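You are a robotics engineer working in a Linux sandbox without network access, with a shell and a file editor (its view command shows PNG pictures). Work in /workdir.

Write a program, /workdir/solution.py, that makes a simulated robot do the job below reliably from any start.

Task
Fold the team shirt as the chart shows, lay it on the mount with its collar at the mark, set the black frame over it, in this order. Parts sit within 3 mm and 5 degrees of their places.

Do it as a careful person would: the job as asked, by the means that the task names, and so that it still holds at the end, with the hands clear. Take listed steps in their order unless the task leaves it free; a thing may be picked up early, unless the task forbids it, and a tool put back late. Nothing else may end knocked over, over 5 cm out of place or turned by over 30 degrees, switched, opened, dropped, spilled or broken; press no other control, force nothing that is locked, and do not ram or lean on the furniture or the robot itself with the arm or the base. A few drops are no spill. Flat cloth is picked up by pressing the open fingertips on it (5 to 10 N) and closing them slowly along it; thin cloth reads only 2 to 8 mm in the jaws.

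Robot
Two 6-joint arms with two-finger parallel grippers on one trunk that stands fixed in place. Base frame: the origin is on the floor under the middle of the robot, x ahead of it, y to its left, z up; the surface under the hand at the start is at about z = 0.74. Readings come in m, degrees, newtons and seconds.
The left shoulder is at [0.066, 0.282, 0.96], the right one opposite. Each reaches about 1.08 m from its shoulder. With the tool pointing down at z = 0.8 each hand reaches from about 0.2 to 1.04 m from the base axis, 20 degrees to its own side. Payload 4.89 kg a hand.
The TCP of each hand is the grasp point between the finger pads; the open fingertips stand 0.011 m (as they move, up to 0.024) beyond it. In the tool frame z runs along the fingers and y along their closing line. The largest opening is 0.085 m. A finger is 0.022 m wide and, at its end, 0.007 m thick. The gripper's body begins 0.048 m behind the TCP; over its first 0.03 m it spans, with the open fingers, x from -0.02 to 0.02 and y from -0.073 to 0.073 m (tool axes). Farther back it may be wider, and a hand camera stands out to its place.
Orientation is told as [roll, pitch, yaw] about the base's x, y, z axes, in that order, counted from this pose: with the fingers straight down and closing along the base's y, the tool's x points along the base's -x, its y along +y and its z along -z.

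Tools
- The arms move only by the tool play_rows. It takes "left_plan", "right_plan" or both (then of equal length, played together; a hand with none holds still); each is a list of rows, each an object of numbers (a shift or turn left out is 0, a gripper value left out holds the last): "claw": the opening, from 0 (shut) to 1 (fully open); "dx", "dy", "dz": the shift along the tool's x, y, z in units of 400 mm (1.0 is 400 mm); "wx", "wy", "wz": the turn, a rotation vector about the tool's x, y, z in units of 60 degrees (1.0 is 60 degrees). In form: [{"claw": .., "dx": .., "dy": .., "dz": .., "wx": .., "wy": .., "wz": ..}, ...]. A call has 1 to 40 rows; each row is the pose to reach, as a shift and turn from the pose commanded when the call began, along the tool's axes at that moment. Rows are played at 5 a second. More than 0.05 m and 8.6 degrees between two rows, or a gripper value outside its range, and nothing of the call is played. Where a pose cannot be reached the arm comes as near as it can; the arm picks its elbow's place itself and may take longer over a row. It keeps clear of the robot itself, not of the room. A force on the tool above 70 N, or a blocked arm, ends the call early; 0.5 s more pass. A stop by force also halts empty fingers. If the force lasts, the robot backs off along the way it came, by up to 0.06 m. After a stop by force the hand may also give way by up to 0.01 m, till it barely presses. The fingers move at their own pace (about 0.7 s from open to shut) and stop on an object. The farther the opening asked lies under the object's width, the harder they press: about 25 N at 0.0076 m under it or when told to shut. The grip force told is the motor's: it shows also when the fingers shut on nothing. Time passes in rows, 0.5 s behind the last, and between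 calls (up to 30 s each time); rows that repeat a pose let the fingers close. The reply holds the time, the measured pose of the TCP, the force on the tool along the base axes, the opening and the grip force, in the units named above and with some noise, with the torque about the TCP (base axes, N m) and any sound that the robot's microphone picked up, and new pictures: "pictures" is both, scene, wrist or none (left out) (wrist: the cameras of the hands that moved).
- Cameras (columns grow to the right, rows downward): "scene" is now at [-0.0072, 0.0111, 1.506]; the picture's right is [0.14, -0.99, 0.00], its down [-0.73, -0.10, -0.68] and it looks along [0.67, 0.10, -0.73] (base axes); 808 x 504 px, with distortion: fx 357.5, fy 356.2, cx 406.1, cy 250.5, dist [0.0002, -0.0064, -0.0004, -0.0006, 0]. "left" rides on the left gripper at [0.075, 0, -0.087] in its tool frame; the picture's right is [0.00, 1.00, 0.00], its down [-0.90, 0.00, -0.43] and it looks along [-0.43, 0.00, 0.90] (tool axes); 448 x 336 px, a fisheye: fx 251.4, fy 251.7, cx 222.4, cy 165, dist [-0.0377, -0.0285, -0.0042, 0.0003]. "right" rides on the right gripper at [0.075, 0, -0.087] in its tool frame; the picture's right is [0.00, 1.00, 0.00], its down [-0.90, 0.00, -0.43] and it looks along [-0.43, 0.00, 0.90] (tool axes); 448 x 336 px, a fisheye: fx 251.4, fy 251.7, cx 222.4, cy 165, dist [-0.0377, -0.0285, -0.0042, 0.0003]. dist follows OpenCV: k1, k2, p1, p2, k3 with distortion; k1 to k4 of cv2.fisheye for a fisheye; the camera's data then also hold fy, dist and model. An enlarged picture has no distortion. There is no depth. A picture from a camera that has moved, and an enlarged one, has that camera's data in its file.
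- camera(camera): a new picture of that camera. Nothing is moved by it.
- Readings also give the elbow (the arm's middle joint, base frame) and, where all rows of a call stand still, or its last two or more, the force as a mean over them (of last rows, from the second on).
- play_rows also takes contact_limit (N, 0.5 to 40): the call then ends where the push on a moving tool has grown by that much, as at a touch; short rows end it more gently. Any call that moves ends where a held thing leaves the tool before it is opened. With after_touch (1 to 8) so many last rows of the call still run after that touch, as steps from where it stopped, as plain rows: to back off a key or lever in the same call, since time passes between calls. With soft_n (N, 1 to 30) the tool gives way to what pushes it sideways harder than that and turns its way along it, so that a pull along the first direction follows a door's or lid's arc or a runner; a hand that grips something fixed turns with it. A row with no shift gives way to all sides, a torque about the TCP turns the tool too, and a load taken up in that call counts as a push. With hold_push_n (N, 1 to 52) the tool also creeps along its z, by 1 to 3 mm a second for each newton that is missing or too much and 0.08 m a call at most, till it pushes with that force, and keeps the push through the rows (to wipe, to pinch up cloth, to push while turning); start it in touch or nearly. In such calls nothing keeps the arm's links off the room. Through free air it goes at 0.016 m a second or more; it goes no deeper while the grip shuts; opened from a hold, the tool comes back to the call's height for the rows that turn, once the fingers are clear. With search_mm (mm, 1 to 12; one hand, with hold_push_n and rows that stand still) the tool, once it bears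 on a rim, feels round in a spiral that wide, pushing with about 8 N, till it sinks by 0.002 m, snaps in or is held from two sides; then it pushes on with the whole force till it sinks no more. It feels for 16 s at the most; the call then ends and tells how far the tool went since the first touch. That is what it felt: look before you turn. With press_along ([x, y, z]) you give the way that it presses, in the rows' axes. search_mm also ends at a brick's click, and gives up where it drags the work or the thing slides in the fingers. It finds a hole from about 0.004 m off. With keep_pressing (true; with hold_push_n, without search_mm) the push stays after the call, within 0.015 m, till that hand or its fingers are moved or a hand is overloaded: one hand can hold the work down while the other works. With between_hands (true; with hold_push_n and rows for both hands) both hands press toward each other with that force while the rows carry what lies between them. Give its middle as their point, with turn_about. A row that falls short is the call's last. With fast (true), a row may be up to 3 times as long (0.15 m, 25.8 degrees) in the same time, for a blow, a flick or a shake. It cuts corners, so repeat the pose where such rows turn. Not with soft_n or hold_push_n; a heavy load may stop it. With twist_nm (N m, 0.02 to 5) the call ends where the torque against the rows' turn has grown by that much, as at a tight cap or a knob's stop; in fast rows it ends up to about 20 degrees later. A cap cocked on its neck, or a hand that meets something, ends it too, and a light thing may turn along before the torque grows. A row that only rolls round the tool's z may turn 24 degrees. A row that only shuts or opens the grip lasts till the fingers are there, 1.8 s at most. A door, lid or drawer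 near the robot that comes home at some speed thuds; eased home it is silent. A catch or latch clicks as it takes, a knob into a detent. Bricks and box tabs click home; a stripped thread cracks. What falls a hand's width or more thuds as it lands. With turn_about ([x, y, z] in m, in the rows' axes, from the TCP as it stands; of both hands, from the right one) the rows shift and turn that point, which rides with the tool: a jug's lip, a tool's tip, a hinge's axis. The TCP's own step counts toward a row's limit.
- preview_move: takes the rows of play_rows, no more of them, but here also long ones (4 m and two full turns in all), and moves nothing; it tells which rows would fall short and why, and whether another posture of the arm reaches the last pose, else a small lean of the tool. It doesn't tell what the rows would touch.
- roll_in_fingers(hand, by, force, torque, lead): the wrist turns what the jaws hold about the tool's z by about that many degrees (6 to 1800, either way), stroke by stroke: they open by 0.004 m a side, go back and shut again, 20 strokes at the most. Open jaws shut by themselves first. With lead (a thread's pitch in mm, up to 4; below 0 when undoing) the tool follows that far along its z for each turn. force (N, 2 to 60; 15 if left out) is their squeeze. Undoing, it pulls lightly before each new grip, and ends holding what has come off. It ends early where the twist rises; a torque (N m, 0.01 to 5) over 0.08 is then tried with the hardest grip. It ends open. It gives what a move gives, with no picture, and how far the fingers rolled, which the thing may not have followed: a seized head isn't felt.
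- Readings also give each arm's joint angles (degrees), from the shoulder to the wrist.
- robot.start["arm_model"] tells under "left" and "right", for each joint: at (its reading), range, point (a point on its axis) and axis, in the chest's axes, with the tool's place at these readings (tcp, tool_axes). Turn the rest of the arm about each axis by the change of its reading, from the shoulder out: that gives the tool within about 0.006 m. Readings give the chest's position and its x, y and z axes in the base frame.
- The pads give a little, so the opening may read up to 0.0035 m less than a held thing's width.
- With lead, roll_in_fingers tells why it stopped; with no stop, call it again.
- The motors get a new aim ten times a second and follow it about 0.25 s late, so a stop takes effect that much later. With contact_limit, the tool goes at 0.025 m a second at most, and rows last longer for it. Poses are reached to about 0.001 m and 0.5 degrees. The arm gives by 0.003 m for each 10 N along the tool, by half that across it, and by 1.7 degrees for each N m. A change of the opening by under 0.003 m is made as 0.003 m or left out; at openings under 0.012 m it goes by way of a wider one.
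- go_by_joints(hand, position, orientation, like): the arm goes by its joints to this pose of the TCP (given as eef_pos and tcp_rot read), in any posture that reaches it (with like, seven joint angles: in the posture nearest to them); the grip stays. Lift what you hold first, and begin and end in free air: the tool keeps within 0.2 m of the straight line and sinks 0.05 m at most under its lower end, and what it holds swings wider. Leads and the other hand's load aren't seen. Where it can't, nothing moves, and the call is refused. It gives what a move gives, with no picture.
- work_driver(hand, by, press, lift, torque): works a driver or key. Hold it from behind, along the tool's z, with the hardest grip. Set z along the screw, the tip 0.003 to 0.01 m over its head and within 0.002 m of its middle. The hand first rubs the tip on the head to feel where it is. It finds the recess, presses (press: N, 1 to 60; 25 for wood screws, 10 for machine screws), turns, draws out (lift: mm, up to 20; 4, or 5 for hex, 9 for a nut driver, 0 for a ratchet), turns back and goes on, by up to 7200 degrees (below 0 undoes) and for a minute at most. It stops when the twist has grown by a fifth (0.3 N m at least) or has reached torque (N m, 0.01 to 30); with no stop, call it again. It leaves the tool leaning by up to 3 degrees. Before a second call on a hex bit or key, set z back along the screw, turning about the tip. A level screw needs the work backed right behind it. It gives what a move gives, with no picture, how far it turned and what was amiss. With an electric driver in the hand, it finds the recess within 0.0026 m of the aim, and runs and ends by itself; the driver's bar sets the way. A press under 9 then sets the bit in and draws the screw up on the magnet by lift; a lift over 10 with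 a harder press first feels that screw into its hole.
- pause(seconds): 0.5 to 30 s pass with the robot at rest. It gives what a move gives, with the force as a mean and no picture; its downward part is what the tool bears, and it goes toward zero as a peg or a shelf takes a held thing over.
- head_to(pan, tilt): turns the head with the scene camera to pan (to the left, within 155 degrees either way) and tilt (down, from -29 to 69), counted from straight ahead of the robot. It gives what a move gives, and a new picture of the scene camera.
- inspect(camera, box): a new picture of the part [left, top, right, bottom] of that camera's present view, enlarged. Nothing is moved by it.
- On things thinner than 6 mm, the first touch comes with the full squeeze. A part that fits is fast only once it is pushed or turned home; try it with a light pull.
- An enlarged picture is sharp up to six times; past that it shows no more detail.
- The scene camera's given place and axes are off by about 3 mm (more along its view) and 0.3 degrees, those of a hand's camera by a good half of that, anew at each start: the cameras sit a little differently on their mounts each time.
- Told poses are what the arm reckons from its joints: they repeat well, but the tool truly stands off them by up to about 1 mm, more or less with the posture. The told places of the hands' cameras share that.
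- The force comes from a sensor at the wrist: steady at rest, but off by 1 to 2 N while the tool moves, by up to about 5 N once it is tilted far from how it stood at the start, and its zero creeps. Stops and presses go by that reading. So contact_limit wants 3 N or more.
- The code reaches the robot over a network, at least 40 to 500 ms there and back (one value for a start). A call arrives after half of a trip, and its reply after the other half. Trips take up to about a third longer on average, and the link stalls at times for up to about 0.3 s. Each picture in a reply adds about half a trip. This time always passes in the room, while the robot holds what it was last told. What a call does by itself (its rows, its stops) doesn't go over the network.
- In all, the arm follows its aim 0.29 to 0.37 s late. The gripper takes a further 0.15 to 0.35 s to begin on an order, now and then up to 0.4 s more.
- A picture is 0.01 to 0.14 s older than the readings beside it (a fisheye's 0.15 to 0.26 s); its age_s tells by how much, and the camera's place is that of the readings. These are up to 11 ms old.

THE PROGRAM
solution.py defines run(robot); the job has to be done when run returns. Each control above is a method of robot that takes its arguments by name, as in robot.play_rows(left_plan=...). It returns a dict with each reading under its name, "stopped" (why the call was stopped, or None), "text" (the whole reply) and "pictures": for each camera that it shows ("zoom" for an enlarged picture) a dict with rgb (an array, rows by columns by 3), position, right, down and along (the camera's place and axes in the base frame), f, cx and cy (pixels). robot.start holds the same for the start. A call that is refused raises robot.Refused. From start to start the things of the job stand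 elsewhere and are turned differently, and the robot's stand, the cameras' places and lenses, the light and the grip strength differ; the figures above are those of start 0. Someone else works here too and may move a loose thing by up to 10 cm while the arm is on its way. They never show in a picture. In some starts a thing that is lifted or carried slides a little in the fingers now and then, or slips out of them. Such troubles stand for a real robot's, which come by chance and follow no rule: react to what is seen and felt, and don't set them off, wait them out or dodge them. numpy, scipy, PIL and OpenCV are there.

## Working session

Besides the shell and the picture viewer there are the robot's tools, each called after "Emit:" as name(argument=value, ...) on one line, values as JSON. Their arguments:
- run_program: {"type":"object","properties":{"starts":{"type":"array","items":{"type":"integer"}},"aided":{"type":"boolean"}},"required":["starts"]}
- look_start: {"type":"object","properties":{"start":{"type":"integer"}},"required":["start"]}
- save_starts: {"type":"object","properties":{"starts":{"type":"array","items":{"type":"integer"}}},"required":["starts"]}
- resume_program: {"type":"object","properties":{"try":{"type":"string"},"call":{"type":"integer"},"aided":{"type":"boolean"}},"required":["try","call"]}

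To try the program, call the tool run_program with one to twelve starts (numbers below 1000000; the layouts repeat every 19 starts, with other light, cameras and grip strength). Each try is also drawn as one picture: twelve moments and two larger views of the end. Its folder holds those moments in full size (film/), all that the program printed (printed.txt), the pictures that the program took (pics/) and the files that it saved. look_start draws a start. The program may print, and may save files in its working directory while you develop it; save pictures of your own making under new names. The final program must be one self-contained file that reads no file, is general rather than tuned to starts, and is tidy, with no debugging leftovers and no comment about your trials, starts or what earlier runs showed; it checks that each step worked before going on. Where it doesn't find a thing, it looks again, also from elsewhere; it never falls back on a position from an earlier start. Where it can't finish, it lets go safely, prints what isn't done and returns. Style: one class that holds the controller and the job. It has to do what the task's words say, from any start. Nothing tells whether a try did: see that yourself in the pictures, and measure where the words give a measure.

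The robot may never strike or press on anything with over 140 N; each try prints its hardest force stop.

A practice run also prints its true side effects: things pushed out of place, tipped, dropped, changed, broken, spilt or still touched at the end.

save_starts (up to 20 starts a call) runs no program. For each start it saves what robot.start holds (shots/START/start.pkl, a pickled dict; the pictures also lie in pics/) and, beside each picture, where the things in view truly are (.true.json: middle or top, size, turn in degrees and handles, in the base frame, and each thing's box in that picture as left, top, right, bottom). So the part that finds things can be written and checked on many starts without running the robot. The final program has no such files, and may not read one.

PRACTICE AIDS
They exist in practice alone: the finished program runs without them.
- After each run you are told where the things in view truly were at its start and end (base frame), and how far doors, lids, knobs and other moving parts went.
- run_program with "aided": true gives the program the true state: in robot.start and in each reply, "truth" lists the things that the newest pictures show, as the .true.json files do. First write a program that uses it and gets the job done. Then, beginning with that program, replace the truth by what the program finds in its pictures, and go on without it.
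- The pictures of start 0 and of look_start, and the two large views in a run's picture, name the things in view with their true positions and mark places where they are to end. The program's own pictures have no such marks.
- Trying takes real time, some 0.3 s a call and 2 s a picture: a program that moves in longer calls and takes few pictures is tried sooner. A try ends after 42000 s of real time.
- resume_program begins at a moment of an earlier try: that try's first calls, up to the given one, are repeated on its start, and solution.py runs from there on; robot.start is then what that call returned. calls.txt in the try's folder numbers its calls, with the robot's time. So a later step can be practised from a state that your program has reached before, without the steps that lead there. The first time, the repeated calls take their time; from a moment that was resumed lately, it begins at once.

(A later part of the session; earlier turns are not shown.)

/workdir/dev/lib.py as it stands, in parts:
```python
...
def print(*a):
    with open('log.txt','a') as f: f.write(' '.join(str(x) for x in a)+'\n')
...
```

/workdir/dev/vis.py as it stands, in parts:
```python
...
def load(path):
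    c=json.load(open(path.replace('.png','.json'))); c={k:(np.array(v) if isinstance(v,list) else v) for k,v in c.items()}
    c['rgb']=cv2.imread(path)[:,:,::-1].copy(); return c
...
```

```bash
cd /workdir && sed -n 400,800p core.py
```

```text
        return reply

    def pose(self, hand):
        return unwound(hand, np.r_[self.now[hand + "_eef_pos"], self.now[hand + "_tcp_rot"]])

    def width(self, hand):
        return self.now[hand + "_gripper_width"]

    def row(self, hand, pose, opening):
        here = self.pose(hand)
        back = axes_of(here).T
        turn = Rotation.from_matrix(back @ axes_of(pose)).as_rotvec(degrees=True)
        row = dict(zip(("dx", "dy", "dz", "wx", "wy", "wz"), np.r_[back @ (pose - here)[:3] / 0.4, turn / 60].tolist()))
        return row if opening is None else dict(row, claw=float(opening / JAW))

    def move(self, paths, opening=None, step=0.045, pictures="none", **options):
        """Takes hands through their lists of poses, in step. Tells whether they got to the end."""
        corners = np.array([[self.pose(hand)] + [unwound(hand, pose) for pose in path] for hand, path in paths.items()])
        poses = []
        for start, end in zip(corners.swapaxes(0, 1)[:-1], corners.swapaxes(0, 1)[1:]):
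            count = np.ceil(max(np.linalg.norm((end - start)[:, :3], axis=1).max() / step,
                                np.linalg.norm((end - start)[:, 3:], axis=1).max() / 7.0, 1))
            poses += [start + (end - start) * (i + 1) / count for i in range(int(count))]
        for first in range(0, len(poses), 40):
            part = poses[first:first + 40]
            plans = {hand + "_plan": [self.row(hand, pose[i], opening) for pose in part] for i, hand in enumerate(paths)}
            reply = self.call("play_rows", **plans, **options, pictures=pictures if first + 40 >= len(poses) else "none")
            if reply["stopped"] or any(np.linalg.norm((self.pose(hand) - part[-1][i])[:3]) > 0.008
                                       for i, hand in enumerate(paths)):
                return False
        return True

    def travel(self, goals, opening=None, **options):
        """Goes up clear of the things on the bench, across, and down to the goals."""
        paths = {}
        for hand, goal in goals.items():
            here = self.pose(hand)
            clear = self.table + (0.15 if np.linalg.norm((goal - here)[:2]) > 0.03 else 0.0)
            paths[hand] = [within_reach(hand, shifted(pose, UP * max(0, clear - pose[2]))) for pose in (here, goal)] + [goal]
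        if not self.move(paths, opening, **options):
            raise RuntimeError("an arm did not get to its place")

    def grip(self, hands, openings, **options):
        plans = {hand + "_plan": [{"claw": float(opening / JAW)} for opening in openings] for hand in hands}
        return self.call("play_rows", **plans, **options)

    def park(self, yaws):
        """Takes hands out of the head camera's view of the bench."""
        self.travel({hand: np.array([0.4, 0.56 * SIDE[hand], self.table + 0.32, 0, 0, yaw]) for hand, yaw in yaws.items()})

    def point(self, place, u, v, height=0.0):
        return np.r_[to_base(place, (u, v)), self.table + height]

    # ------------------------------------------------------------ looking

    def views(self):
        """Pictures of the bench from the head, each from another side, with both arms out of the way."""
        self.park(dict.fromkeys(HANDS, 0))
        for pan in (0, 20, -20):
            self.scene = self.call("head_to", pan=pan, tilt=45)["pictures"]["scene"]
            yield self.scene

    def zoom(self, points):
        pixels = project(self.scene, points)
        low = np.maximum(pixels.min(0), 0)
        high = np.minimum(pixels.max(0), np.array(self.scene["rgb"].shape[1::-1]) - 1)
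        return self.call("inspect", camera="scene", box=[int(x) for x in np.r_[low, high]])["pictures"]["zoom"]

    def look_at_cloth(self, height=0.003):
        """The outline of the shirt, seen from the head."""
        for picture in self.views():
            outline, area = cloth_outline(picture, self.table + height)
            if area > 0.02:
                low, high = outline.min(0) - 0.05, outline.max(0) + 0.05
                picture = self.zoom([(x, y, self.table) for x in (low[0], high[0]) for y in (low[1], high[1])])
                return cloth_outline(picture, self.table + height)[0]
        raise RuntimeError("the shirt is not to be seen")

    def look_for(self, box):
        """The place of the mount or the frame, seen from the head. It heads along its length."""
        centres = to_base(self.bench, np.mgrid[0.05:0.5:0.012, -0.7:0.75:0.012].reshape(2, -1).T)
        for picture in self.views():
            place = search_box(picture, box, centres, self.bench[2] + np.arange(-90, 90, 5), self.table)
            place, share = refine_box(picture, box, place, self.table)
            if share > 0.5:
                return place
        raise RuntimeError(f"the {box.name} is not to be seen")

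    def measure(self, hand, box, place):
        """A box's exact place and the pictures of it, taken from above and from two sides so that the
        camera's own errors cancel. The place is None if the box is not where it was seen."""
        places, pictures = [], []
        for yaw in (90 * SIDE[hand], -90 * SIDE[hand]):
            self.travel({hand: within_reach(hand, np.r_[self.point(place, 0, 0, box.top + 0.28), 0, 0, yaw])})
            pictures.append(self.grip([hand], [JAW], pictures="wrist")["pictures"][hand])
            place, share = refine_box(pictures[-1], box, place, self.table)
            if share < 0.5:
                return None, pictures
            places.append(place)
        return np.mean(places, 0), pictures

    # ------------------------------------------------------------ handling cloth

    def pinch(self, edges, poses, height=0.002, opening=PINCH_OPENING, inset=PINCH_INSET):
        """Pinches the cloth at its edges, near the poses planned for that.

        Gives how far each edge truly lay from its spot, or None if the hands hold nothing.
        """
        self.park({hand: pose[5] for hand, pose in poses.items()})
        self.travel({hand: within_reach(hand, pose_at(np.r_[edge.spot, self.table + 0.055], poses[hand][3:]))
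                     for hand, edge in edges.items()}, opening)
        pictures = self.grip(edges, [opening], pictures="wrist")["pictures"]
        shifts, paths = {}, {}
        for hand, edge in edges.items():
            spot = edge_spot(seen_outline(pictures[hand], edge.spot, self.table + height), *edge)
            if spot is None or np.linalg.norm(spot - edge.spot) > 0.035:
                return None
            shifts[hand] = np.r_[spot - edge.spot, 0]
            middle = np.r_[spot, self.table + height] - inset * way(edge.outward)
            paths[hand] = [pose_at(middle + UP * lift, poses[hand][3:]) for lift in (0.03, 0.006)]
        self.move(paths)
        down = {hand: axes_of(self.pose(hand)).T @ -UP for hand in edges}
        mean = np.mean(list(down.values()), 0)
        alike = all(np.linalg.norm(direction - mean) < 0.08 for direction in down.values())
        for hands in [list(edges)] if alike else [[hand] for hand in edges]:
            self.grip(hands, [opening] * 5 + [0], hold_push_n=7,
                      press_along=np.mean([down[hand] for hand in hands], 0).tolist())
        if self.holds(edges):
            return shifts
        self.let_go({hand: 0.0 * UP for hand in edges})
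        return None

    def holds(self, hands):
        return all(self.width(hand) > 0.0008 for hand in hands)

    def let_go(self, sweeps):
        """Opens the fingers, and strokes the pinched ends flat on the way out."""
        self.grip(sweeps, [PINCH_OPENING])
        self.move({hand: [within_reach(hand, shifted(self.pose(hand), sweep + lift * UP)) for lift in (0, 0.04)]
                   for hand, sweep in sweeps.items()}, step=0.02)

    def fold_course(self, hand, edge, crease, heights, camera, count=9, pitch=0):
        """The poses that carry an edge over a crease, a place that heads toward it; None if out of reach.

        heights are those of the edge, the arch and the landing. The hand's camera goes toward camera.
        """
        u, v = to_local(crease, edge.spot - PINCH_INSET * way(edge.outward)[:2])
        points = arch(self.point(crease, u, v, heights[0]), self.point(crease, BEND - u, v, heights[2]), heights[1], count)
        turns = -2 * wrap(edge.outward - crease[2]) * np.linspace(0, 1, count)
        return leaning(hand, points, camera + 180 + wrap(edge.outward + 90 - camera, 180) + turns, pitch)

    def take(self, edges, courses, **options):
        """Pinches edges at the start of their courses. Gives the courses moved to where the edges lay."""
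        shifts = self.pinch(edges, {hand: courses[hand][0] for hand in edges}, **options)
        if shifts is None:
            raise RuntimeError("no hold on the cloth")
        return {hand: [within_reach(hand, shifted(pose, shifts[hand])) for pose in courses[hand][1:]] for hand in edges}

    def carry(self, paths, **options):
        if not (self.move(paths, 0.0, **options) and self.holds(paths)):
            raise RuntimeError("the hands lost their hold")

    def slide(self, spots, place, goal, height, force):
        """Presses open fingertips on spots of a thing, and draws it from its place to a goal."""
        stations = [place + (goal - place) * share for share in (0, 1)]
        paths = {hand: holding(hand, [self.point(at, *spot, height - tip_rise(0.08)) for at in stations],
                               [at[2] for at in stations]) for hand, spot in spots.items()}
        self.travel({hand: shifted(path[0], 0.03 * UP) for hand, path in paths.items()}, 0.08)
        for hand in spots:
            self.move({hand: [shifted(paths[hand][0], -height * UP)]}, step=0.01, contact_limit=3)
        self.move({hand: [self.pose(hand), self.pose(hand) + path[1] - path[0]] for hand, path in paths.items()},
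                  step=0.012, hold_push_n=force)
        self.move({hand: [within_reach(hand, shifted(self.pose(hand), 0.06 * UP))] for hand in spots})

    # ------------------------------------------------------------ the job

    def find_room(self):
        """Sets the bench's origin on its edge, before the free room between the mount and the frame."""
        right = to_local(self.bench, to_base(self.look_for(BOARD), corners_of(FRAME)))[:, 1].max() + 0.28
        left = to_local(self.bench, to_base(self.look_for(FRAME), corners_of(FRAME)))[:, 1].min() - 0.31
        wish = -to_base(self.bench, (0.4, 0))[1]
        self.bench[:2] = to_base(self.bench, (0, np.clip(wish, right, max(left, right))))

    def turn_face_down(self):
        """Lifts the shirt by its hem and draws it back over the bench's edge, collar last."""
        shirt, _ = fit_shirt(self.look_at_cloth(), range(0, 360, 45))
        self.bench = find_bench_edge(self.scene, to_base(shirt, (0.22, 0)), self.table)
        self.find_room()
        edges = {hand: Edge(to_base(shirt, (0, side * (HALF_BODY - 0.013))), shirt[2] + 180, -side * 0.013)
                 for hand, side in SIDE.items()}
        shifts = self.pinch(edges, {hand: np.r_[0, 0, 0, 0, 0, shirt[2] - side * 90] for hand, side in SIDE.items()})
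        if shifts is None:
            raise RuntimeError("no hold on the hem")
        half = np.linalg.norm((self.pose("left") - self.pose("right"))[:2]) / 2 + 0.002
        end = 0.425 - np.clip(self.bench[0] - 0.49, 0, 0.06)
        course = [(-0.10, 0.42), (-0.08, 0.16), (0.08, 0.06), (0.25, 0.045), (end - 0.015, 0.025), (end, 0.009)]
        paths = {}
        for hand, side in SIDE.items():
            paths[hand] = [shifted(self.pose(hand), 0.04 * UP)]
            for u, height in course:
                point = self.point(self.bench, u, side * half, height) + np.mean(list(shifts.values()), 0)
                leans = sorted(product(side * np.arange(8 if u > 0.3 else 0, 49, 4), range(-16, 17, 8)), key=np.linalg.norm)
                poses = [pose_at(point, (*lean, self.bench[2] - side * 90)) for lean in leans]
                paths[hand].append(next((pose for pose in poses if can_follow(hand, [pose])), within_reach(hand, poses[-1])))
        self.carry(paths)
        self.let_go(dict.fromkeys(HANDS, 0.02 * way(self.bench[2])))

    def find_back(self):
        """The outline and the place of the shirt as it lies face down."""
        outline = self.look_at_cloth()
        return outline, fit_shirt(outline, [self.bench[2] + 180], lambda p: (p[:, 0] < 0.22) | (np.abs(p[:, 1]) < 0.14))[0]

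    def spread_sleeves(self, shirt):
        """Strokes both sleeves outward, just clear of the cloth that lies flat, and lifts off their cuffs."""
        stroke = [(0.335, 0.11, 0.04), (0.335, 0.11, 0.009), (0.32, 0.19, 0.01), (0.305, 0.245, 0.026), (0.305, 0.245, 0.11)]
        paths = {hand: leaning(hand, [self.point(shirt, u, -side * v, height - tip_rise(0.04)) for u, v, height in stroke],
                               shirt[2] + 180 - side * 90) for hand, side in SIDE.items()}
        self.travel({hand: path[0] for hand, path in paths.items()}, 0.04)
        self.move({hand: path[1:] for hand, path in paths.items()}, step=0.025)

    def fold_side(self, side, outline, crease):
        """Folds one side in. One hand first lifts the sleeve out of the other arm's way to the hem."""
        local = to_local(crease, outline)
        out, along = local[:, 0], -side * local[:, 1]
        slant, margin, pitch = SLEEVE
        hem, sleeve = (Edge(edge_spot(outline, outline[np.argmax(out + bias * along)], *aim), *aim) for bias, aim in
                       ((1.0, (crease[2], -side * 0.013)), (-0.2, (crease[2] + side * slant, -side * margin))))
        for far, near in (HANDS[::side], HANDS[::-side]):
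            courses = {far: self.fold_course(far, hem, crease, (0.002, 0.045, 0.014), self.bench[2] + 180, 8),
                       near: self.fold_course(near, sleeve, crease, (0.002, 0.06, 0.015 if side > 0 else 0.024),
                                              self.bench[2] + 180, 13, pitch)}
            if all(courses.values()):
                break
        else:
            raise RuntimeError("the cloth lies out of reach")
        sleeve_path = self.take({near: sleeve}, courses)[near]
        self.carry({near: sleeve_path[:5]})
        self.carry({**self.take({far: hem}, courses), near: sleeve_path[5:]})
        self.let_go(dict.fromkeys(HANDS, -0.02 * way(crease[2])))

    def fold_sides(self):
        outline, shirt = self.find_back()
        self.fold_side(1, outline, np.r_[to_base(shirt, (0.22, -FOLDED[1] / 2)), shirt[2] - 90])
        outline = self.look_at_cloth()
        local = to_local(shirt, outline)
        folded = local[(local[:, 1] < -0.06) & (np.abs(local[:, 0] - 0.21) < 0.17)]
        slope, offset, _ = fit_line(folded[:, 0], folded[:, 1], 0.004)
        crease = np.r_[to_base(shirt, (0, offset + FOLDED[1])), shirt[2] + 90 + np.degrees(np.arctan(slope))]
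        self.fold_side(-1, outline, crease)
        return self.look_at_cloth()

    def plan_hem_fold(self, outline, slants):
        """The hem's corners and the courses that take them to the collar; None if out of reach."""
        strip, _ = fit_box(outline, self.bench[2])
        local = to_local(strip, outline)
        for slant in slants:
            edges, courses = {}, {}
            for hand, side in SIDE.items():
                aim = (strip[2] + side * slant, side * 0.015 if slant < 30 else 0)
                spot = edge_spot(outline, outline[np.argmax(local[:, 0] + side * local[:, 1])], *aim)
                edges[hand] = Edge(spot, *aim)
                crease = np.r_[spot - 0.2175 * way(strip[2])[:2], strip[2]]
                courses[hand] = self.fold_course(hand, edges[hand], crease, (0.004, 0.11, 0.022), strip[2] + side * 90)
            if all(course and course[0][4] <= 0 for course in courses.values()):
                return edges, courses
        return None

    def fold_hem(self, outline):
        plan = self.plan_hem_fold(outline, (0, 15))
        if plan is None:
            strip, _ = fit_box(outline, self.bench[2])
            across = np.clip(-to_base(strip, (0.22, 0))[1], -0.14, 0.14)
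            far, near = HANDS if across < 0 else HANDS[::-1]
            self.slide({far: (0.12, 0), near: (-0.1, 0)}, strip, np.r_[to_base(strip, (0, across)), strip[2]], 0.01, 5)
            plan = self.plan_hem_fold(self.look_at_cloth(), (0, 15, 30, 45))
        if plan is None:
            raise RuntimeError("the hem lies out of reach")
        self.carry(self.take(*plan, height=0.004))
        self.let_go(dict.fromkeys(HANDS, -0.02 * way(self.bench[2])))
        return self.look_at_cloth(0.008)

    def frame_courses(self, stations):
        """The poses of both hands on opposite walls of the frame as it passes the stations
        (x, y, heading, lift), with the grips that need the least lean. None if out of reach."""
        end, flank = corners_of(FRAME)[0] - WALL / 2
        choices = []
        for u, v, turn in ((-end, 0.06, 90), (-end, 0.085, 90), (-0.105, flank, 0), (-0.05, flank, 0)):
            courses = {hand: holding(hand, [self.point(at, side * u, side * v, GRIP_HEIGHT + at[3]) for at in stations],
                                     [at[2] + turn for at in stations]) for hand, side in SIDE.items()}
            if all(courses.values()):
                choices.append(courses)
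        return min(choices, key=lambda courses: sum(course[0][4] ** 2 for course in courses.values()), default=None)

    def bring_mount_in_reach(self):
        """Slides the mount toward the middle if one hand could not set the frame over it. Gives how far."""
        mount = self.look_for(BOARD)
        for across in np.arange(0, 0.25, 0.03):
            goal = np.r_[to_base(mount, (0, across)), mount[2]]
            if self.frame_courses([np.r_[to_base(goal, (0.015, -0.015)), goal[2], CARRY_LIFT]]):
                break
        if across:
            self.slide({"right": (0, 0)}, mount, goal, BOARD.top, 20)
        return (goal - mount)[:2]

    def turn_onto_mount(self, outline, spans):
        """Lifts the folded shirt by its fold and lays it on the field, collar end first, which turns it over."""
        mount, _ = self.locate("right", BOARD)
        packet, size = fit_box(outline, self.bench[2])
        opening, inset, tilt = FOLD_GRIP
        edges = {hand: Edge(to_base(packet, (size[0] / 2, v)), packet[2], None) for hand, v in spans.items()}
        poses = {hand: leaning(hand, [np.r_[edge.spot, self.table]], packet[2] - SIDE[hand] * 90)[0] for hand, edge in edges.items()}
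        for hand in poses:
            poses[hand][3] = -SIDE[hand] * tilt
        if self.pinch(edges, poses, 0.008, opening, inset) is None:
            raise RuntimeError("no hold on the fold")
        course = [(0.10, 0.27), (0.10, 0.225), (0.06, 0.185), (0.0, 0.125), (-0.06, 0.06), (-0.085, 0.025), (-0.098, 0.008)]
        paths = {}
        for hand, v in spans.items():
            points = [self.point(packet, size[0] / 2 + u, v, height) for u, height in ((-0.02, 0.05), (-0.08, 0.16), (-0.14, 0.27))]
            points += [self.point(mount, u, v, BOARD.top + height) for u, height in course]
            paths[hand] = [leaning(hand, [point], turn - SIDE[hand] * 90)[0]
                           for point, turn in zip(points, [packet[2]] * 3 + [mount[2]] * len(course))]
        self.carry(paths)
        self.let_go(dict.fromkeys(spans, -0.02 * way(mount[2])))
        return mount

    def locate(self, hand, box):
        """A box's exact place and the pictures that gave it."""
        for _ in range(3):
            place, pictures = self.measure(hand, box, self.look_for(box))
            if place is not None:
                return place, pictures
        raise RuntimeError(f"the {box.name} is not where the head sees it")

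    def clasp(self, poses):
        """Shuts hands on the frame's walls at these poses. Tells whether all of them hold a wall."""
        self.travel({hand: within_reach(hand, shifted(pose, 0.04 * UP)) for hand, pose in poses.items()}, 0.045)
        if self.move({hand: [pose] for hand, pose in poses.items()}, step=0.015, contact_limit=6):
            self.grip(poses, [0.0, 0.0])
            if all(abs(self.width(hand) - WALL) < 0.005 for hand in poses):
                return True
        self.unclasp(poses)
        return False

    def unclasp(self, hands):
        self.grip(hands, [0.045, 0.045])
        self.move({hand: [within_reach(hand, shifted(self.pose(hand), 0.05 * UP))] for hand in hands})

    def drag_frame(self, hand, frame, shift, lift=0.0):
        """Draws the frame along by the wall that lies ahead, so that it doesn't turn."""
        half = corners_of(FRAME)[0] - WALL / 2
        ahead = to_local((0, 0, frame[2]), shift) / half
        wall = np.argmax(np.abs(ahead))
        spot = np.clip(ahead / abs(ahead[wall]), -0.7, 0.7)
        spot[wall] = np.sign(ahead[wall])
        start = self.point(frame, *spot * half, GRIP_HEIGHT + lift)
        poses = holding(hand, [start, start + np.r_[shift, 0]], [wrap(frame[2] + 90 * (1 - wall), 180)] * 2)
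        if poses and self.clasp({hand: poses[0]}):
            self.move({hand: poses[1:]}, step=0.025)
            self.unclasp([hand])

    def plan_carry(self, frame, goal, rest):
        """Both hands' courses that lift the frame, carry it to a goal and set it down at the height rest."""
        frame = np.r_[frame[:2], goal[2] - 60 + wrap(frame[2] - goal[2] + 60, 180)]
        return self.frame_courses([np.r_[frame, 0], *np.linspace(np.r_[frame, CARRY_LIFT], np.r_[goal, CARRY_LIFT], 22),
                                   np.r_[goal, rest + 0.014], np.r_[goal, rest - 0.004]])

    def carry_frame(self, courses):
        if not courses or not self.clasp({hand: course[0] for hand, course in courses.items()}):
            raise RuntimeError("no hold on the frame")
        self.carry({hand: course[1:-2] for hand, course in courses.items()}, step=0.025)
        self.carry({hand: course[-2:-1] for hand, course in courses.items()}, step=0.015)
        self.move({hand: course[-1:] for hand, course in courses.items()}, step=0.004, contact_limit=8)
        self.unclasp(HANDS)

    def set_frame(self):
        frame, _ = self.locate("left", FRAME)
        across = max(0.02 - to_base(self.bench, (0.19, 0))[1], to_local(self.bench, self.look_for(BOARD))[1] + 0.37)
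        self.drag_frame("left", frame, to_base(self.bench, (0.19, across)) - frame[:2])
        mount, _ = self.locate("right", BOARD)
        frame, _ = self.locate("right", FRAME)
        if not self.plan_carry(frame, mount, BOARD.foot):
            self.carry_frame(self.plan_carry(frame, np.r_[frame[:2], mount[2]], 0.0))
            frame, _ = self.locate("right", FRAME)
        self.carry_frame(self.plan_carry(frame, mount, BOARD.foot))
        return mount
```

```bash
cd /workdir && cat dev/hooks.py dev/x2.py; cat mk; cat dev/fake.py; ls dev runs | head -100; nproc
```

```text
import os, time, traceback, pickle
START = int(os.getcwd().split('start')[-1].split('_')[0]); VAR = START // 19
def print(*a):
    with open('log.txt', 'a') as f: f.write(' '.join(str(x) for x in a) + '\n')
np.set_printoptions(precision=4, suppress=True, linewidth=200)
T0 = time.time()
_call = ShirtFramer.call
def call(self, control, **kw):
    import sys
    names = []; f = sys._getframe(1)
    while f and len(names) < 4:
        if f.f_code.co_name not in ('call', 'move', '<dictcomp>'): names.append(f.f_code.co_name)
        f = f.f_back
    r = _call(self, control, **kw); self.calls = getattr(self, 'calls', 0) + 1
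    line = f"#{self.calls} {control} {'<'.join(names[:3])} t={r.get('t')} wall={time.time()-T0:.0f}"
    if r.get('stopped'): line += ' STOP ' + str(r['stopped'])[:150]
    odd = [k + ':' + str(r[k])[:80] for k in r if k not in self.robot.start and k not in ('truth',) and 'mean force' not in k and 'allow a turn' not in k and control != 'inspect']
    if odd: line += ' ODD ' + str(odd)[:300]
    if control in ('play_rows', 'pause', 'go_by_joints'):
        for h in HANDS:
            if h + '_plan' in kw or control != 'play_rows':
                line += f" | {h[0]} {r[h+'_eef_pos']} r{r[h+'_tcp_rot']} F{r[h+'_contact_force']} w{r[h+'_gripper_width']} g{r[h+'_grasp_force']}"
    print(line.replace(', ', ','))
    if control == 'inspect':
        for t in r.get('truth', []):
            if 'team' in t['name']: print('   TRUTH', str({k: v for k, v in t.items() if k not in ('box', 'name', 'corners')}).replace(' ', ''))
    return r
ShirtFramer.call = call
_run = globals().get('run')
def run(robot):
    try: dev(robot)
    except Exception: print(traceback.format_exc().strip())
_refine = refine_box
def refine_box(p, b, pl, z):
    r = _refine(p, b, pl, z); print('   BOX', b.name, p.get('model'), r[0], round(r[1], 2)); return r
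def dev(robot):
    global SLEEVE, FOLD_GRIP
    SLEEVE = [(59, .013, -16), (13, 0, 0), (-31, -.013, 0)][VAR % 3]
    FOLD_GRIP = [(.036, .015, 0), (.046, .02, 0), (.036, .015, 8)][START % 3]
    two = START % 19 in (4, 5, 7, 8, 10)
    print('variant', SLEEVE, FOLD_GRIP, two)
    j = ShirtFramer(robot)
    j.turn_face_down()
    j.spread_sleeves(j.find_back()[1])
    o = j.fold_hem(j.fold_sides())
    moved = j.bring_mount_in_reach()
    m = j.turn_onto_mount(o, {'left': .068, 'right': -.068} if two else {'right': 0})
    print('mount', m)
    j.look_at_cloth(.022)
    print('mount', j.set_frame())
    j.look_at_cloth(.022)
#!/bin/sh
cd /workdir; cat core.py dev/hooks.py dev/$1.py > solution.py; python3 -m py_compile solution.py
"""dry run: kinematic fake robot that shows the start picture; catches plain bugs"""
import sys,pickle,os,numpy as np
sys.path.insert(0,'/workdir')
from scipy.spatial.transform import Rotation as Rot
class Fake:
    class Refused(Exception): pass
    def __init__(s,i):
        s.start=pickle.load(open(f'/workdir/shots/{i}/start.pkl','rb')); s.st=dict(s.start); s.st['t']=0
    def head_to(s,**k): return dict(s.st,pictures={'scene':s.start['pictures']['scene']})
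    def inspect(s,**k): return dict(s.st,pictures={'zoom':s.start['pictures']['scene']})
    def pause(s,**k): return dict(s.st,pictures={})
    def play_rows(s,**k):
        D=np.diag([-1.,1,-1]); n=0
        for h in ('left','right'):
            if h+'_plan' not in k: continue
            rows=k[h+'_plan']; n=len(rows); assert 1<=n<=40
            R=Rot.from_euler('xyz',s.st[h+'_tcp_rot'],degrees=True).as_matrix()@D; p=np.array(s.st[h+'_eef_pos']); pd=np.zeros(3); pw=Rot.identity()
            for r in rows:
                assert all(type(v) is float for v in r.values()),r
                d=np.array([r.get(x,0) for x in('dx','dy','dz')])*.4; w=Rot.from_rotvec(np.array([r.get(x,0) for x in('wx','wy','wz')])*60,degrees=True)
                assert np.linalg.norm(d-pd)<=.05 and np.degrees((pw.inv()*w).magnitude())<=8.6,(d,pd,np.degrees((pw.inv()*w).magnitude())); pd,pw=d,w
                if 'claw' in r: assert 0<=r['claw']<=1; s.st[h+'_gripper_width']=max(.002,r['claw']*.085)
            s.st[h+'_eef_pos']=np.round(p+R@d,4).tolist(); s.st[h+'_tcp_rot']=np.round(Rot.from_matrix(R@w.as_matrix()@D).as_euler('xyz',degrees=True),1).tolist()
        s.st['t']=round(s.st['t']+n*.2+.5,1)
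        return dict(s.st,pictures=s.start['pictures'])
if __name__=='__main__':
    i=int(sys.argv[1]); d=f'/tmp/f_start{i}'; os.makedirs(d,exist_ok=True); os.chdir(d)
    if os.path.exists('log.txt'): os.remove('log.txt')
    import solution as S
    es=S.edge_spot
    S.seen_outline=lambda p,near,z,**k: None
    S.edge_spot=lambda o,near,*a: np.array(near) if o is None else es(o,near,*a)
    J=S.ShirtFramer; look=J.look_at_cloth; stage=[0]
    def lac(j,*a):
        o=look(j,*a)
        if not stage[0]: return o
        sh=np.r_[S.to_base(j.bench,(.455-np.clip(j.bench[0]-.49,0,.06),0)),j.bench[2]+180]; P=S.SHIRT.copy()
        if stage[0]==2: P[:,1]=np.maximum(P[:,1],-.09)
        if stage[0]>=3: P=np.array([(0,.09),(.44,.09),(.44,-.09),(0,-.09)])
        if stage[0]>=4: P[:,0]=np.maximum(P[:,0],.22)
        P=P[np.linalg.norm(P-np.roll(P,1,0),axis=1)>1e-4]
        return S.along_outline(S.to_base(sh,P),.001)[0]
    J.look_at_cloth=lac; lg=J.let_go
    def let_go(j,s): stage[0]+=1; lg(j,s)
    J.let_go=let_go
    import pickle; e,sh,F,M=pickle.load(open('/workdir/dev/lay.pkl','rb'))[i%19]; P={S.BOARD:M+(0,0,90),S.FRAME:F+(0,0,90)}
    J.look_for=lambda j,b:P[b].copy(); S.refine_box=lambda p,b,pl,z:(P[b].copy(),1); df=J.drag_frame
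    def drag(j,h,f,s,*a): df(j,h,f,s,*a); P[S.FRAME][:2]+=s
    J.drag_frame=drag; J.width=lambda j,h:.01
    S.run(Fake(i%19)); print(open('log.txt').read())
dev:
core_011.py
e1.py
e2.py
e3.py
fake.py
hooks.py
lay.pkl
lay.py
lib.py
mont.py
ov.py
st.sh
t_box.py
t_col.py
t_lay.py
t_plan.py
t_plan2.py
t_shirt.py
tr.py
vis.py
x1.py
x2.py

runs:
002_start1
003_start0
004_start0
005_start0
005_start114
005_start133
005_start152
005_start171
005_start19
005_start190
005_start209
005_start38
005_start57
005_start76
005_start95
006_start0
006_start114
006_start133
006_start152
006_start171
006_start19
006_start190
006_start209
006_start38
006_start57
006_start76
006_start95
007_start0
007_start12
007_start13
007_start19
007_start24
007_start30
007_start31
007_start34
007_start41
007_start44
007_start48
007_start7
008_start19
009_start0
009_start12
009_start13
009_start22
009_start25
009_start30
009_start39
009_start47
009_start54
009_start59
009_start62
009_start72
010_start0
011_start0
011_start11
011_start15
011_start19
011_start22
011_start31
011_start44
011_start47
011_start51
011_start57
011_start73
011_start74
012_start102
012_start113
012_start57
012_start62
012_start68
012_start69
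012_start76
012_start79
012_start80
012_start91
2
```

View /workdir/start0/pics/000_scene.png

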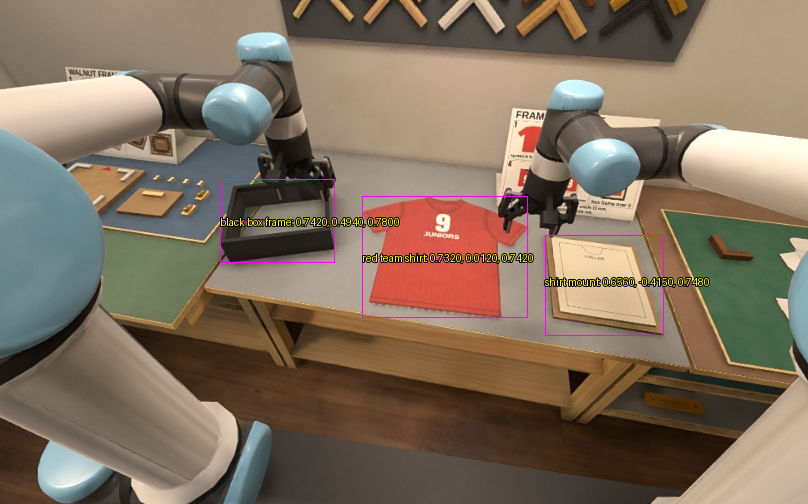

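```bash
cd /workdir && python3 -c "
import pickle,numpy as np
np.set_printoptions(precision=3,suppress=True,linewidth=200)
for i,l in enumerate(pickle.load(open('dev/lay.pkl','rb'))): print(i,*l)
"; cat dev/st.sh dev/tr.py dev/ov.py dev/mont.py; ls runs/012_start80 dev/keep 2>/dev/null; cat shots/0/*.true.json | head -c 1500; ls shots/0 shots/0/pics
```

```text
0 [ 0.463  0.012 -2.811] [0.499 0.011 0.198] [   0.742    0.494 -162.   ] [  0.656  -0.415 -93.   ]
1 [ 0.508 -0.073 -5.179] [ 0.55  -0.064 -2.576] [   0.775    0.411 -169.   ] [  0.686  -0.497 -95.   ]
2 [ 0.498 -0.051 -0.252] [ 0.535 -0.062  3.099] [ 0.699  0.374 94.   ] [  0.713  -0.481 -90.   ]
3 [ 0.443  0.017 -3.395] [ 0.479  0.02  -0.593] [ 0.698  0.44  83.   ] [  0.631  -0.409 -94.   ]
4 [0.484 0.112 6.591] [0.525 0.075 9.679] [  0.629   0.537 -80.   ] [  0.749  -0.32  -83.   ]
5 [0.491 0.082 0.891] [0.532 0.067 4.02 ] [  0.736   0.557 -51.   ] [  0.717  -0.348 -89.   ]
6 [0.449 0.046 2.462] [0.491 0.025 5.475] [0.717 0.512 3.   ] [  0.686  -0.385 -88.   ]
7 [0.45  0.109 6.398] [0.497 0.071 9.744] [   0.605    0.569 -118.   ] [  0.722  -0.323 -83.   ]
8 [0.484 0.128 5.385] [0.524 0.096 8.541] [ 0.721  0.566 95.   ] [  0.74   -0.304 -84.   ]
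9 [ 0.485  0.018 -3.526] [ 0.524  0.02  -0.462] [ 0.72   0.491 34.   ] [  0.675  -0.409 -93.   ]
10 [0.457 0.078 6.505] [0.471 0.051 7.002] [  0.649   0.493 -89.   ] [  0.726  -0.349 -83.   ]
11 [ 0.561 -0.197 -5.643] [ 0.603 -0.186 -2.701] [  0.825   0.264 164.   ] None
12 [ 0.567 -0.033  2.716] [ 0.592 -0.058  6.406] [  0.821   0.475 -50.   ] [  0.808  -0.428 -87.   ]
13 [ 0.425 -0.1    2.159] [ 0.461 -0.119  4.878] [  0.656   0.374 154.   ] [  0.652  -0.531 -88.   ]
14 [0.507 0.058 6.286] [0.547 0.023 9.267] [  0.722   0.523 163.   ] [  0.769  -0.373 -84.   ]
15 [0.56  0.132 6.481] [0.601 0.095 9.733] [   0.694    0.605 -160.   ] None
16 [ 0.476 -0.005 -2.399] [ 0.515 -0.008  0.99 ] [ 0.723  0.458 29.   ] [  0.678  -0.433 -92.   ]
17 [ 0.47  -0.05  -5.823] [ 0.487 -0.038 -3.173] [  0.773   0.47  101.   ] [  0.655  -0.44  -96.   ]
18 [ 0.511 -0.091  2.131] [ 0.516 -0.096  1.254] [  0.662   0.394 -14.   ] [  0.741  -0.499 -88.   ]
#!/bin/sh
# last lines of each log of a run
for d in /workdir/runs/$(printf %03d $1)_*; do echo "== $(basename $d): $(grep -c STOP $d/log.txt) stops, $(grep -c ODD $d/log.txt) odd; $(grep '^#' $d/log.txt | tail -1 | cut -c1-${2:-60}) :: $(grep -v '^#' $d/log.txt | grep -v TRUTH | tail -1 | cut -c1-150)"; done
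# tr.py RUN idx... : truth of the shirt at zoom idx, in the frame hem-middle -> neck
import sys,glob,numpy as np,re
for d in sorted(glob.glob(f'/workdir/runs/{int(sys.argv[1]):03d}_*'),key=lambda d:int(re.findall(r'start(\d+)',d)[0])):
    T=[eval(l.split('TRUTH')[1]) for l in open(d+'/log.txt') if 'TRUTH' in l]; out=d.split('start')[1]
    for i in map(int,sys.argv[2:]):
        if i>=len(T): continue
        t=T[i]; c=np.array(t['own_corners']); n=np.array(t['neck']); h=(c[0]+c[1])/2; U=(n-h)[:2]; U/=np.linalg.norm(U); V=np.array([-U[1],U[0]])
        out+=f" | [{i}] top {t['top_z']-.74:.3f} open {t['lies_open']} L {np.linalg.norm((n-h)[:2]):.3f} "+' '.join(f'({(p-h)[:2]@U*1000:.0f},{(p-h)[:2]@V*1000:.0f},{(p[2]-.74)*1000:.0f})' for p in c[[0,2,3]])
    print(out)
# ov.py cols RUN:START:zoomindex[:refindex] -> top views with template fitted on the reference zoom
import sys,glob; sys.path.insert(0,'/workdir'); sys.path.insert(0,'/workdir/dev')
from core import *
import vis
def pic(r,s,i,kind='zoom'):
    p=vis.load(sorted(glob.glob(f'/workdir/runs/{int(r):03d}_*start{s}/pics/*_{kind}.png'))[int(i)])
    if kind=='zoom': p.pop('dist',None); p.pop('model',None)
    return p
if __name__=='__main__':
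    ims=[]; cols=int(sys.argv[1])
    for a in sys.argv[2:]:
        r,s,i,*ref=a.split(':')
        try:
            o,_=cloth_outline(pic(r,s,ref[0] if ref else 1),.743)
            pl,q=fit_shirt(o,[180],lambda p:(p[:,0]<.22)|(np.abs(p[:,1])<.14))
            v,_=top_view(pic(r,s,i),pl,(-.04,.48),(-.23,.23),.744,.0012); v=v[:,:,::-1].copy()
        except Exception as e: print(a,e); ims.append(np.zeros((434,384,3),np.uint8)); continue
        px=lambda P:np.round((np.array(P)[:,::-1]+(.23,.04))/.0012).astype(np.int32)
        cv2.polylines(v,[px(SHIRT)],True,(255,255,0),1)
        for y in (-.09,.09): cv2.polylines(v,[px([(0,y),(.45,y)])],False,(0,255,0),1)
        cv2.polylines(v,[px([(.222,-.12),(.222,.12)])],False,(0,255,0),1)
        cv2.putText(v,a,(3,13),0,.45,(0,255,255),1); ims.append(v)
    while len(ims)%cols: ims.append(ims[0]*0)
    cv2.imwrite('/tmp/m.png',np.vstack([np.hstack(ims[i:i+cols]) for i in range(0,len(ims),cols)]))
import sys,cv2,glob,os,numpy as np
# mont.py cols w RUN:START:kind:index[:l,t,r,b] ...   -> /tmp/m.png
out='/tmp/m.png'
if os.path.exists(out): os.remove(out)
cols=int(sys.argv[1]); w=int(sys.argv[2]); ims=[]
for f in sys.argv[3:]:
    crop=None; lab=f
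    if ':' in f:
        p=f.split(':'); d=glob.glob(f'/workdir/runs/{int(p[0]):03d}_*{"start"}{p[1]}')[0]
        fs=sorted(glob.glob(f'{d}/pics/*_{p[2]}.png')) or sorted(glob.glob(f'{d}/*{p[2]}*.png')) or sorted(glob.glob(f'{d}/*{p[2]}*.jpg'))
        try: f=fs[int(p[3])]
        except IndexError: print('missing',f); ims.append(np.zeros((10,w,3),np.uint8)); continue
        lab=p[1]+' '+os.path.basename(f)[:-4]
        if len(p)>4: crop=[int(x) for x in p[4].split(',')]
    im=cv2.imread(f)
    if crop: im=im[crop[1]:crop[3],crop[0]:crop[2]]
    im=cv2.resize(im,(w,int(im.shape[0]*w/im.shape[1])),interpolation=cv2.INTER_AREA if w<im.shape[1] else cv2.INTER_CUBIC)
    cv2.putText(im,lab[-40:],(3,13),0,0.45,(0,255,255),1); ims.append(im)
rows=[]
for i in range(0,len(ims),cols):
    r=ims[i:i+cols]; h=max(x.shape[0] for x in r)
    r=[np.pad(x,((0,h-x.shape[0]),(0,0),(0,0))) for x in r]+[np.zeros((h,w,3),np.uint8)]*(cols-len(r))
    rows.append(np.hstack(r))
cv2.imwrite(out,np.vstack(rows))
runs/012_start80:
calls.txt
film.png
log.txt
printed.txt
solution.py
shots/0:
pics
start.pkl

shots/0/pics:
000_left.json
000_left.png
000_left.true.json
000_right.json
000_right.png
000_right.true.json
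000_scene.json
000_scene.png
000_scene.true.jsoncat: 'shots/0/*.true.json': No such file or directory
```

```bash
cd /workdir && cut -c1-260 runs/012_start80/log.txt | sed -n '55,130p'
```

```text
#48 play_rows travel<pinch<take t=123.5 wall=1624 | r [0.9429,-0.0202,0.8226] r[0.2,-16.1,6.3] F[0.9,0.2,-0.4] w0.0283 g0.0
#49 play_rows grip<pinch<take t=124.7 wall=1657 | r [0.9428,-0.0203,0.8224] r[0.2,-16.2,6.3] F[0.8,0.2,-0.2] w0.0283 g0.0
#50 play_rows pinch<take<fold_side t=126.1 wall=1693 | r [0.9441,-0.0194,0.7744] r[0.1,-16.0,6.3] F[0.4,0.8,-0.3] w0.0283 g0.1
#51 play_rows grip<pinch<take t=128.7 wall=1744 | r [0.9449,-0.0189,0.7678] r[0.2,-16.0,6.3] F[1.3,1.7,7.5] w0.0025 g28.6
#52 play_rows carry<fold_side<fold_sides t=131.0 wall=1792 | l [0.6074,0.112,0.7887] r[0.0,0.0,19.2] F[0.8,0.7,0.8] w0.0032 g7.9 | r [0.9325,0.0447,0.7756] r[-0.2,-24.0,6.8] F[0.3,-0.1,0.5] w0.0025 g28.9
#53 play_rows grip<let_go<fold_side t=132.7 wall=1825 | l [0.6074,0.1118,0.7888] r[0.0,0.0,19.1] F[0.4,0.7,0.8] w0.0283 g0.0 | r [0.9325,0.0447,0.7757] r[-0.2,-24.0,6.7] F[1.1,0.3,-0.3] w0.0283 g0.0
#54 play_rows let_go<fold_side<fold_sides t=134.4 wall=1849 | l [0.6051,0.1316,0.8287] r[0.0,0.0,19.1] F[0.0,0.3,0.1] w0.0283 g0.1 | r [0.9303,0.0649,0.8154] r[-0.2,-24.0,6.7] F[0.4,0.3,-0.4] w0.0283 g0.2
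#55 play_rows travel<park<views t=139.7 wall=1852 | l [0.3986,0.5575,1.0622] r[0.3,0.2,0.4] F[0.2,-0.1,0.4] w0.0283 g0.0 | r [0.3985,-0.5573,1.0624] r[-0.1,0.1,-0.1] F[0.3,-0.1,0.1] w0.0283 g0.0
#56 head_to views<look_at_cloth<fold_sides t=141.0 wall=1854
#57 inspect zoom<look_at_cloth<fold_sides t=None wall=1855
   TRUTH {'centre':[0.715,0.082,0.747],'top_z':0.767,'own_corners':[[0.938,0.113,0.755],[0.935,0.069,0.767],[0.604,0.119,0.761],[0.618,0.028,0.752]],'lies_open':0.49,'neck':[0.513,0.075,0.742]}
#58 play_rows travel<park<pinch t=145.1 wall=1858 | l [0.4001,0.56,1.06] r[0.1,-0.1,-69.4] F[-0.1,0.4,0.3] w0.0283 g0.1 | r [0.3999,-0.56,1.0599] r[0.1,0.0,72.5] F[-0.3,-0.8,0.0] w0.0283 g0.1
#59 play_rows travel<pinch<take t=150.3 wall=1862 | l [0.9407,0.1873,0.8196] r[0.0,-0.1,-69.4] F[0.4,0.0,0.3] w0.0283 g0.1 | r [0.9475,0.033,0.8237] r[-0.3,-32.2,73.2] F[-1.2,0.6,0.1] w0.0283 g0.1
#60 play_rows grip<pinch<take t=151.4 wall=1864 | l [0.9407,0.1875,0.8198] r[0.1,-0.2,-69.4] F[0.1,0.6,0.4] w0.0283 g0.1 | r [0.9476,0.0327,0.8234] r[-0.3,-32.1,73.2] F[-1.2,0.4,0.1] w0.0283 g0.0
#61 play_rows pinch<take<fold_hem t=152.9 wall=1875 | l [0.931,0.1756,0.7745] r[0.0,-0.1,-69.0] F[0.0,0.7,0.3] w0.0283 g0.1 | r [0.9419,0.0287,0.777] r[0.2,-32.0,72.5] F[-1.3,0.5,-0.6] w0.0283 g0.0
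#62 play_rows grip<pinch<take t=155.7 wall=1936 | l [0.9307,0.1753,0.7687] r[0.0,-0.2,-68.9] F[-1.8,-0.5,7.2] w0.0029 g29.1
#63 play_rows grip<pinch<take t=162.5 wall=2090 | r [0.9419,0.0291,0.7697] r[0.0,-32.4,72.8] F[-3.0,0.9,7.4] w0.0032 g11.8
#64 play_rows carry<fold_hem<dev t=166.5 wall=2190 | l [0.5242,0.1372,0.7851] r[-0.3,0.2,-99.2] F[0.8,-0.3,1.2] w0.0029 g28.9 | r [0.5357,-0.0067,0.7836] r[0.1,-3.8,102.5] F[-0.6,0.5,0.3] w0.0032 g11.6
#65 play_rows grip<let_go<fold_hem t=168.2 wall=2219 | l [0.5241,0.1372,0.785] r[-0.3,0.2,-99.2] F[0.0,0.3,0.2] w0.0276 g0.0 | r [0.5356,-0.0068,0.7836] r[0.1,-3.8,102.5] F[-0.6,-0.3,0.3] w0.0279 g0.1
#66 play_rows let_go<fold_hem<dev t=170.1 wall=2241 | l [0.5042,0.1347,0.8249] r[-0.3,0.2,-99.2] F[-0.1,-0.1,0.1] w0.0276 g0.1 | r [0.5155,-0.0094,0.8233] r[0.0,-3.8,102.5] F[-0.4,-0.5,-0.7] w0.0279 g0.1
#67 play_rows travel<park<views t=174.5 wall=2244 | l [0.4019,0.5606,1.0603] r[0.1,0.1,-0.2] F[-0.5,0.3,0.2] w0.0276 g0.2 | r [0.4022,-0.5595,1.0621] r[-0.2,0.1,0.4] F[-0.1,-0.5,0.5] w0.0279 g0.1
#68 head_to views<look_at_cloth<fold_hem t=175.8 wall=2246
#69 inspect zoom<look_at_cloth<fold_hem t=None wall=2247
   TRUTH {'centre':[0.625,0.075,0.753],'top_z':0.773,'own_corners':[[0.502,0.073,0.742],[0.507,0.019,0.741],[0.613,0.125,0.756],[0.63,0.031,0.75]],'lies_open':0.26,'neck':[0.527,0.079,0.741]}
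#70 play_rows travel<park<views t=177.9 wall=2248 | l [0.4004,0.5603,1.0603] r[0.1,0.1,-0.2] F[0.3,0.5,0.2] w0.0276 g0.0 | r [0.4005,-0.5596,1.0602] r[-0.2,0.1,-0.1] F[0.2,-0.6,0.4] w0.0279 g0.1
#71 head_to views<look_for<bring_mount_in_reach t=179.1 wall=2249
   BOX mount radial [ 0.748  -0.313   7.5463] 0.61
#72 play_rows travel<park<views t=181.6 wall=2251 | l [0.4003,0.5594,1.0593] r[-0.2,0.1,0.2] F[0.2,0.3,0.6] w0.0276 g0.0 | r [0.3995,-0.5607,1.0604] r[0.3,0.1,-0.1] F[0.3,-0.6,0.4] w0.0279 g0.1
#73 head_to views<look_for<locate t=182.8 wall=2253
   BOX mount radial [ 0.748  -0.3129  7.1745] 0.66
#74 play_rows travel<measure<locate t=187.7 wall=2257 | r [0.7495,-0.3127,1.0349] r[-0.2,-0.2,-90.0] F[-0.5,-0.4,0.0] w0.0279 g0.0
#75 play_rows grip<measure<locate t=189.6 wall=2258 | r [0.7493,-0.3123,1.035] r[-0.2,-0.2,-90.0] F[0.1,0.2,-0.1] w0.0851 g0.0
   BOX mount fisheye [ 0.7492 -0.3167  6.3651] 1.0
#76 play_rows travel<measure<locate t=196.3 wall=2262 | r [0.7487,-0.3175,1.0367] r[-0.1,-0.2,90.0] F[0.1,-1.0,0.0] w0.0851 g0.0
#77 play_rows grip<measure<locate t=197.3 wall=2264 | r [0.7487,-0.3175,1.0367] r[-0.1,-0.2,89.9] F[0.0,-1.1,0.0] w0.0851 g0.0
   BOX mount fisheye [ 0.7496 -0.3231  6.4362] 1.0
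#78 play_rows travel<park<pinch t=201.2 wall=2266 | l [0.3998,0.5598,1.0605] r[0.1,-0.2,-79.6] F[0.0,0.4,0.2] w0.0276 g0.0 | r [0.3995,-0.56,1.0588] r[-0.2,0.1,100.5] F[0.4,-0.4,-0.2] w0.0851 g0.0
#79 play_rows travel<pinch<turn_onto_mount t=206.7 wall=2269 | l [0.7206,0.1675,0.8176] r[-7.8,0.1,-79.7] F[0.6,0.9,0.6] w0.0355 g0.0 | r [0.7469,0.0318,0.8188] r[8.2,0.0,100.1] F[0.0,-0.6,0.4] w0.0365 g0.0
#80 play_rows grip<pinch<turn_onto_mount t=207.8 wall=2271 | l [0.7205,0.1673,0.8172] r[-7.8,0.1,-79.7] F[-0.1,0.6,0.6] w0.0355 g0.1 | r [0.747,0.0316,0.819] r[8.1,0.0,100.1] F[0.0,-0.4,0.3] w0.0365 g0.1
#81 play_rows pinch<turn_onto_mount<dev t=209.2 wall=2282 | l [0.6993,0.1635,0.7783] r[-8.3,0.2,-79.7] F[0.4,0.6,1.6] w0.0355 g0.1 | r [0.7141,0.0276,0.7777] r[8.1,0.0,100.1] F[0.0,-0.5,0.4] w0.0365 g0.0
#82 play_rows grip<pinch<turn_onto_mount t=212.1 wall=2377 | l [0.6997,0.1635,0.7737] r[-8.3,0.1,-79.7] F[-0.9,0.3,7.0] w0.0061 g28.7
#83 play_rows grip<pinch<turn_onto_mount t=214.8 wall=2528 | r [0.7145,0.0281,0.7721] r[8.1,-0.1,100.0] F[-1.5,-0.6,7.8] w0.0065 g29.2
#84 play_rows carry<turn_onto_mount<dev t=220.3 wall=2832 ODD ['left hand out of reach,approached as far as the arm can:row 22 (row 22: joint 3 at its end (1 is at the shoulder); short by 0.018 m and '] | l [0.6956,-0.0371,1.0385] r[-1.2,21.7,5.0] F[1.9,-16.1,
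Traceback (most recent call last):
  File "solution.py", line 818, in run
    try: dev(robot)
         ~~~^^^^^^^
  File "solution.py", line 834, in dev
    m = j.turn_onto_mount(o, {'left': .068, 'right': -.068} if two else {'right': 0})
  File "solution.py", line 722, in turn_onto_mount
    self.carry(paths)
    ~~~~~~~~~~^^^^^^^
  File "solution.py", line 560, in carry
    raise RuntimeError("the hands lost their hold")
RuntimeError: the hands lost their hold
```

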